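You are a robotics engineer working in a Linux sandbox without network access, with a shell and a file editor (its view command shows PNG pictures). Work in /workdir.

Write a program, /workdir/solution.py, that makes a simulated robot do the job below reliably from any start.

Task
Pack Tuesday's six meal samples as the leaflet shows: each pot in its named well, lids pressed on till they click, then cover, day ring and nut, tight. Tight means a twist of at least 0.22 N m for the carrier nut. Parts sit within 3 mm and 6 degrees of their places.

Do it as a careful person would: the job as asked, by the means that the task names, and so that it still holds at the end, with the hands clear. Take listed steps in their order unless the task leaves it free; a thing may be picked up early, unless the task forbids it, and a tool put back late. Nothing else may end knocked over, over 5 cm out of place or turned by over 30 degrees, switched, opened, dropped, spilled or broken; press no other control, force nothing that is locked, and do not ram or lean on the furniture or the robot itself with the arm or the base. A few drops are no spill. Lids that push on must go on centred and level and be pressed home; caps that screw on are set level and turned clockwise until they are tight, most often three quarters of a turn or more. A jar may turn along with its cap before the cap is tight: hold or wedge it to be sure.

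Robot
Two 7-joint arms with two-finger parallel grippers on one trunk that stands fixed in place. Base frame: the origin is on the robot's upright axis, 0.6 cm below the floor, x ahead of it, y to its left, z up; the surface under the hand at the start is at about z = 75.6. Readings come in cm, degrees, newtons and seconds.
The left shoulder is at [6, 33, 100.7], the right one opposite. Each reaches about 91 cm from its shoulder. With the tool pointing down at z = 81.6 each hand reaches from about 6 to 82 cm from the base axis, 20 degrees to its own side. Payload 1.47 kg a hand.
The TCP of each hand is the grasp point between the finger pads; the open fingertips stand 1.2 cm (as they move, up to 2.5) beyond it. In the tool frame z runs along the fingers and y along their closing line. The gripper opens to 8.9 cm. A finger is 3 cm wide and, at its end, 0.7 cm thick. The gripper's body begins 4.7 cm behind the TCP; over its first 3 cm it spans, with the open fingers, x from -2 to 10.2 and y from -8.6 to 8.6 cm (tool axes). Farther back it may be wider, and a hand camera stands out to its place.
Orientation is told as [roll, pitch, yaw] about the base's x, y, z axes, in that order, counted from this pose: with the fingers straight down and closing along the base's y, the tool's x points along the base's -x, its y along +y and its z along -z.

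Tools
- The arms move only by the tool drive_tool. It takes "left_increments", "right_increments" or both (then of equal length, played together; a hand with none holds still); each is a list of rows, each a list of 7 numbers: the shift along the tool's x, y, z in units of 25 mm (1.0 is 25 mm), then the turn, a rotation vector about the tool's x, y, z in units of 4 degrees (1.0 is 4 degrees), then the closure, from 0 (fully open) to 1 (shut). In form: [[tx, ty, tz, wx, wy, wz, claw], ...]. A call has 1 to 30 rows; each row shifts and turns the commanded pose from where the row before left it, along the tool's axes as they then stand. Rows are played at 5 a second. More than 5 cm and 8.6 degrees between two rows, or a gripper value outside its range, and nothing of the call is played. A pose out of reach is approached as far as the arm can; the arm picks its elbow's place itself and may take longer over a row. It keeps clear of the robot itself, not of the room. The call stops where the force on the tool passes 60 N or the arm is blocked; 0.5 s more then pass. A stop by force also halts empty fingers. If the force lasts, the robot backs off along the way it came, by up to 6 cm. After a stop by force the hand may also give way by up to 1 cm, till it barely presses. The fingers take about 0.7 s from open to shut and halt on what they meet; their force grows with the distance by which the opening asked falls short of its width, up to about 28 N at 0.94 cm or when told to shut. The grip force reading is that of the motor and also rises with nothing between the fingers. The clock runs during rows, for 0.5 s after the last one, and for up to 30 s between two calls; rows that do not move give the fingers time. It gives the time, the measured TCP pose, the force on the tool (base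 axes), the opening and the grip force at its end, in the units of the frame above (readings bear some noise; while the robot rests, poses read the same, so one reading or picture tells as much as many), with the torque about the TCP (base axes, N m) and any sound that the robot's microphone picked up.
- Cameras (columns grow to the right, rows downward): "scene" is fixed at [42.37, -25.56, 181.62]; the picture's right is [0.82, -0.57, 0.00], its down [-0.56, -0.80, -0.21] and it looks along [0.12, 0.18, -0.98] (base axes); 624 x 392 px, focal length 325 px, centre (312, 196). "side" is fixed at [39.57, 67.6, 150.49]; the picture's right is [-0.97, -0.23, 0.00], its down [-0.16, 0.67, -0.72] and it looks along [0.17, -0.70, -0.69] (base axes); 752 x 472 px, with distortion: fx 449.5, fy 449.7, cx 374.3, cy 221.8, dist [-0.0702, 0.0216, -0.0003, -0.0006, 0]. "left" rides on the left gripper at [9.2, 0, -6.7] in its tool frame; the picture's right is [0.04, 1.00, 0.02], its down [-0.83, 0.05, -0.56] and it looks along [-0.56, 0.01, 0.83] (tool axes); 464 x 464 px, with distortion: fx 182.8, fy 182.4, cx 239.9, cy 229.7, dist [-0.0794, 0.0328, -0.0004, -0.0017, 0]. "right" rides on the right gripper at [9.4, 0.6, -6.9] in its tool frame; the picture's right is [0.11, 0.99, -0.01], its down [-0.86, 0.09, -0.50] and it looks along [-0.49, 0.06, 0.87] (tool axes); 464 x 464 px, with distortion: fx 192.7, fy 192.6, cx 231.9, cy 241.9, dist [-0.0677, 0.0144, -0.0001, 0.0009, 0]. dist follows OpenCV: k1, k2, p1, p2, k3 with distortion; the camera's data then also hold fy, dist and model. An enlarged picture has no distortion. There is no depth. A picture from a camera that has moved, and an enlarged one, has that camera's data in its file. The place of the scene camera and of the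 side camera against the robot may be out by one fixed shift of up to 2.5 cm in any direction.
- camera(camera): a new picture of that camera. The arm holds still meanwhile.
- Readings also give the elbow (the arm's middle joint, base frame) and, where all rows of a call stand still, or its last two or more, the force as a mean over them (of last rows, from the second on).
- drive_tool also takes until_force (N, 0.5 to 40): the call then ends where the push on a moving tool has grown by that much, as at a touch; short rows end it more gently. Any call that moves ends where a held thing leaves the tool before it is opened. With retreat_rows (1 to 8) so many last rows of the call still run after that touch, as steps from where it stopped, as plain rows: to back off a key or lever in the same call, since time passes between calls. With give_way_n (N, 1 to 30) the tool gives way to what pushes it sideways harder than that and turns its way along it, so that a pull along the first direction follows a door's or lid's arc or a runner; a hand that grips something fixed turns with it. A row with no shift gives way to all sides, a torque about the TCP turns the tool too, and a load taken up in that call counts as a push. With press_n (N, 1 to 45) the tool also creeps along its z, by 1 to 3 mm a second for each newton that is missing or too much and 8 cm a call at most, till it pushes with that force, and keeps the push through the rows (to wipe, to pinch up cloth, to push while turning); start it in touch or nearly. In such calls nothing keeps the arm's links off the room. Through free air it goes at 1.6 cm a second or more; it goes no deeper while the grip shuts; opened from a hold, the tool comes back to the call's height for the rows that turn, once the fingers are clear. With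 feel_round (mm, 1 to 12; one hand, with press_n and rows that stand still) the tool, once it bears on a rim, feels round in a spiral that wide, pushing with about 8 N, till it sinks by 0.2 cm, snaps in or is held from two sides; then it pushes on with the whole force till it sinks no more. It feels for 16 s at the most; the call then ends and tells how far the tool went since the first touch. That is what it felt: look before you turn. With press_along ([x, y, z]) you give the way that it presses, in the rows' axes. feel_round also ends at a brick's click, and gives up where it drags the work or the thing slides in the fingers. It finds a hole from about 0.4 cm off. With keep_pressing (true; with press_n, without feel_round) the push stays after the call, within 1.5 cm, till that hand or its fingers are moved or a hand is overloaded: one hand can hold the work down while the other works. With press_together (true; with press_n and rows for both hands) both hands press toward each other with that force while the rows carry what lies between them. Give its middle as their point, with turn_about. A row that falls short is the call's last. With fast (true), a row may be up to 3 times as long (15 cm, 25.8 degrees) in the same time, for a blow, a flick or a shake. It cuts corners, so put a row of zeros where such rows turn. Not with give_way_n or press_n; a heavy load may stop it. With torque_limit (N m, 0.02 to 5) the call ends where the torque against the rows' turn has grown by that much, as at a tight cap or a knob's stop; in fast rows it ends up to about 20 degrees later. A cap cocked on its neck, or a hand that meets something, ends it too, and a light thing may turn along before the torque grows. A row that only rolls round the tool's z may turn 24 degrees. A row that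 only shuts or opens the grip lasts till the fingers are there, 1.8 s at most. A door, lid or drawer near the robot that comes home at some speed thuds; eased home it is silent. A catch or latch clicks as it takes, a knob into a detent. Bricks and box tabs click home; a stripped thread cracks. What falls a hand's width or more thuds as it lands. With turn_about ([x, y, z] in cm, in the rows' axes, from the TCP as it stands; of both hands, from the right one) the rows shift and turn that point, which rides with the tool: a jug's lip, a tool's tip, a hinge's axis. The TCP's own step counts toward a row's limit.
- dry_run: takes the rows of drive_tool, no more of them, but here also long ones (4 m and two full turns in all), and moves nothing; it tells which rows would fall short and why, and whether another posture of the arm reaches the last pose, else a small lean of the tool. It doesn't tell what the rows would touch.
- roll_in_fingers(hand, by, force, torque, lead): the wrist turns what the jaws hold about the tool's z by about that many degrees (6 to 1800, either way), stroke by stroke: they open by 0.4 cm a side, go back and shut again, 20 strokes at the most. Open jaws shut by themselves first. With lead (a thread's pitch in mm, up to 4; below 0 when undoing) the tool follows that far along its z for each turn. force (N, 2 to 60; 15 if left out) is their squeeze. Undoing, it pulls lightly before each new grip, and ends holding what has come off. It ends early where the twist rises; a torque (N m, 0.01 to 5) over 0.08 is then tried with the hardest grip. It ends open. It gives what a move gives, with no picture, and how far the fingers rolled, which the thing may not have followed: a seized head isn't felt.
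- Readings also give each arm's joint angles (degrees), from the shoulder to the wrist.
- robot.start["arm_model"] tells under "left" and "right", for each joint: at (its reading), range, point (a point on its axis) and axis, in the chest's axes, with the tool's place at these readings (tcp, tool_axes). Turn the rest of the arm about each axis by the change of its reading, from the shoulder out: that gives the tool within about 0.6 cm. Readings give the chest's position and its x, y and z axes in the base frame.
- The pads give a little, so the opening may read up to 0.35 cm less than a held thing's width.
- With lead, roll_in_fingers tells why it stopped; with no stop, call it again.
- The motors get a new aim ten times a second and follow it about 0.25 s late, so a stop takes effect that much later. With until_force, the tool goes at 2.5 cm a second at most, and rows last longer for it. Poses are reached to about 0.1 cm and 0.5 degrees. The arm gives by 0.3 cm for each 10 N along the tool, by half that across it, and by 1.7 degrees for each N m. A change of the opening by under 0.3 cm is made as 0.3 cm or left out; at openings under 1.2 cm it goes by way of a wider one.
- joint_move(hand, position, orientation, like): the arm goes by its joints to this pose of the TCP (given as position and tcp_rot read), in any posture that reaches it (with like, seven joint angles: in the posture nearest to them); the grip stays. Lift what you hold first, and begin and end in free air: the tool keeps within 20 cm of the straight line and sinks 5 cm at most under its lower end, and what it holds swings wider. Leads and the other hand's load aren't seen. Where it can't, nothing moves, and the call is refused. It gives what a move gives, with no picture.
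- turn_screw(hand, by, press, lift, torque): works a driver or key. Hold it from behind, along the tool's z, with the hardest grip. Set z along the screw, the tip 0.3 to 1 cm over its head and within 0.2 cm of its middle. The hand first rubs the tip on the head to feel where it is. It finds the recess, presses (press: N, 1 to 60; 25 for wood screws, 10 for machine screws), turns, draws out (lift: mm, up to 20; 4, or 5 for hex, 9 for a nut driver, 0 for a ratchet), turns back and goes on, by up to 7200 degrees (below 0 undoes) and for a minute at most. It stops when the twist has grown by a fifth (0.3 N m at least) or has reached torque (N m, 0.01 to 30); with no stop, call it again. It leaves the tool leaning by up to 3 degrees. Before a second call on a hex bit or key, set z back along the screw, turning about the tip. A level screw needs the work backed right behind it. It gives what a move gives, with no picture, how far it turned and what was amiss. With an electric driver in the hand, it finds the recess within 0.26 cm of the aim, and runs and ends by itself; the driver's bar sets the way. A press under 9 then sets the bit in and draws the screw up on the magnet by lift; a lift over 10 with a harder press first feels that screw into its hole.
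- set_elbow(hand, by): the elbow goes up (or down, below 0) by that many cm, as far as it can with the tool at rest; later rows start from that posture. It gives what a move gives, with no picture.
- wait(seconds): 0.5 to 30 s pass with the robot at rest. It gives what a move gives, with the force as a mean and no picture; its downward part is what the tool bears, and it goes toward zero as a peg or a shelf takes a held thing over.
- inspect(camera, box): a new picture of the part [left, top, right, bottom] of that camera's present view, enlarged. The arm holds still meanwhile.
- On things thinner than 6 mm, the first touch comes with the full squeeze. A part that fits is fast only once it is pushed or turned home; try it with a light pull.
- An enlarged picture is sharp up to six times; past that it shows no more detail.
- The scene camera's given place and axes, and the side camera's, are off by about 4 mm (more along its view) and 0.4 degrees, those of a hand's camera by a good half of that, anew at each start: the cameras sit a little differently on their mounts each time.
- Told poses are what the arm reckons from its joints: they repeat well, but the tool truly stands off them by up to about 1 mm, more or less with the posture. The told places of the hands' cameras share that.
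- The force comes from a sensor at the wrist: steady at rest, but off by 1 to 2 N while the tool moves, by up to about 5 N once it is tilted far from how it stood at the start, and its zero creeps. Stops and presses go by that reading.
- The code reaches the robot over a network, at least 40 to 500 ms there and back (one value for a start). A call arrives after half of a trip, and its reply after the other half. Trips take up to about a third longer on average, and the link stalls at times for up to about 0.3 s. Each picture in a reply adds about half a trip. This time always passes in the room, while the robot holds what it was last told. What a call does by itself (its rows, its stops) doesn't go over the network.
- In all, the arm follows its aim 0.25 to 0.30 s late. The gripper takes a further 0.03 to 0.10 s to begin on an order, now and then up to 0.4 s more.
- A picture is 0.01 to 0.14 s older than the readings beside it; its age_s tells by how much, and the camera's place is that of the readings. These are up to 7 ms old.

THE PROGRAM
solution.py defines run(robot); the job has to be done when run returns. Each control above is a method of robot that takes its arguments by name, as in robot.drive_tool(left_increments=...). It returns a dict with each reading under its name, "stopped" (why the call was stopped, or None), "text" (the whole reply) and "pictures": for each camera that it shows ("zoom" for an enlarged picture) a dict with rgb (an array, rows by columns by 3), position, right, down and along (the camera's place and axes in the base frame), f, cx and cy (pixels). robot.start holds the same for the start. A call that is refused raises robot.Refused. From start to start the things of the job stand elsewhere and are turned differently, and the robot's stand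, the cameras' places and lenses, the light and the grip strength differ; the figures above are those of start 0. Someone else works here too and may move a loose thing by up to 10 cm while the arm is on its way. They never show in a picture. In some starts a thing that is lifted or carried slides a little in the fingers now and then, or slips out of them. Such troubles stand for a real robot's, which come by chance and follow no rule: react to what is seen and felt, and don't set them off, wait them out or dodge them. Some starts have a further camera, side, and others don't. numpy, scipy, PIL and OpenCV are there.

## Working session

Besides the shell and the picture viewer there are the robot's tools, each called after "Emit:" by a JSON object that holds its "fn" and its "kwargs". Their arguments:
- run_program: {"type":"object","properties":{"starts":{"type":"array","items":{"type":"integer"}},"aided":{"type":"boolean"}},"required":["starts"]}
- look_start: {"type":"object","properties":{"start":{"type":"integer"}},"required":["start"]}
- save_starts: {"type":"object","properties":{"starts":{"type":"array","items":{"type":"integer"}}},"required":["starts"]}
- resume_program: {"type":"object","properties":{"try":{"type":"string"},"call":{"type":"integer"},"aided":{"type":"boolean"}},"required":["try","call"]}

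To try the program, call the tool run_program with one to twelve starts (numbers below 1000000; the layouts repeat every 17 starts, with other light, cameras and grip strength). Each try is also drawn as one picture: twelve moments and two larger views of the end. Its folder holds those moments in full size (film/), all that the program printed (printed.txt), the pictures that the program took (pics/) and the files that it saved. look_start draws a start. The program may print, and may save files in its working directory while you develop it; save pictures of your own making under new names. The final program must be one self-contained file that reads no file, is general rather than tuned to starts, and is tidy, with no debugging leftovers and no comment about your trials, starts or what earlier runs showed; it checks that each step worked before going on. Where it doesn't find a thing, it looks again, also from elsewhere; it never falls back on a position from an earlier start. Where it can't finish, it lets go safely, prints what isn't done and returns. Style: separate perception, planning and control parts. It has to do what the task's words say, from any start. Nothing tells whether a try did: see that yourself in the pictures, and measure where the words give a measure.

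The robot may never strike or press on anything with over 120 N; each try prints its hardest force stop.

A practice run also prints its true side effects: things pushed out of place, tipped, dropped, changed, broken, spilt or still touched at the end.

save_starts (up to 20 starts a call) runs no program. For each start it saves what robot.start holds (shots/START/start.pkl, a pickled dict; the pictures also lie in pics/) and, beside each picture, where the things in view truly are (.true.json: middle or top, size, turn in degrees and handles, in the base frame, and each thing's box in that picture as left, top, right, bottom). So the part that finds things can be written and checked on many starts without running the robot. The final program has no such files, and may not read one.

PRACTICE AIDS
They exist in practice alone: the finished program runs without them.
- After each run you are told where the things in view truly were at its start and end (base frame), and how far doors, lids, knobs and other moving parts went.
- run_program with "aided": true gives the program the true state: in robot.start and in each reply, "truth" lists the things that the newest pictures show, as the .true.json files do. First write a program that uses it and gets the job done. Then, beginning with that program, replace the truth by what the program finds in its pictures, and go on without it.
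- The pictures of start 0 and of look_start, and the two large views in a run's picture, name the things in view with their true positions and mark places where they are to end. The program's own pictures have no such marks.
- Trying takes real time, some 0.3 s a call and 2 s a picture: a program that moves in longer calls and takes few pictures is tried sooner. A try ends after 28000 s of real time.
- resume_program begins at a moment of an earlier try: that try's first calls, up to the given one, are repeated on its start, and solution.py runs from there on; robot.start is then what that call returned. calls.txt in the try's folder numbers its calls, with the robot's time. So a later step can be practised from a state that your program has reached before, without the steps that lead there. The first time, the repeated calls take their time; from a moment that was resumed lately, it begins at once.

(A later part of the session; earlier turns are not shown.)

```bash
cd /workdir && md5sum solution.py runs/059_start244455/solution.py runs/060_start150014/solution.py; grep -nE "^(import|from) " solution.py; grep -ciE "open\(|truth|pickle|imwrite|debug" solution.py; head -20 solution.py
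```

```text
99bfff1142b1a7e7c22d3b98d33e5d74  solution.py
99bfff1142b1a7e7c22d3b98d33e5d74  runs/059_start244455/solution.py
99bfff1142b1a7e7c22d3b98d33e5d74  runs/060_start150014/solution.py
6:import itertools
7:from dataclasses import dataclass, field, replace
9:import cv2
10:import numpy as np
11:from scipy import ndimage
12:from scipy.optimize import linear_sum_assignment
13:from scipy.spatial.transform import Rotation
0
"""Packs Tuesday's meal samples: six pots, six lids, the cover, the day ring and the nut.

Lengths are in cm, angles in degrees and forces in N, in the robot's base frame.
The file has five parts: models of the things, perception, planning, control and the job.
"""
import itertools
from dataclasses import dataclass, field, replace

import cv2
import numpy as np
from scipy import ndimage
from scipy.optimize import linear_sum_assignment
from scipy.spatial.transform import Rotation

# ======================================================================================
# Models of the things
# ======================================================================================

UP, LEVEL = np.array([0.0, 0.0, 1.0]), np.array([1.0, 1.0, 0.0])
POTS = ("peas pot", "stew pot", "soup pot", "berries pot", "carrots pot", "mash pot")  # the leaflet's order
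```

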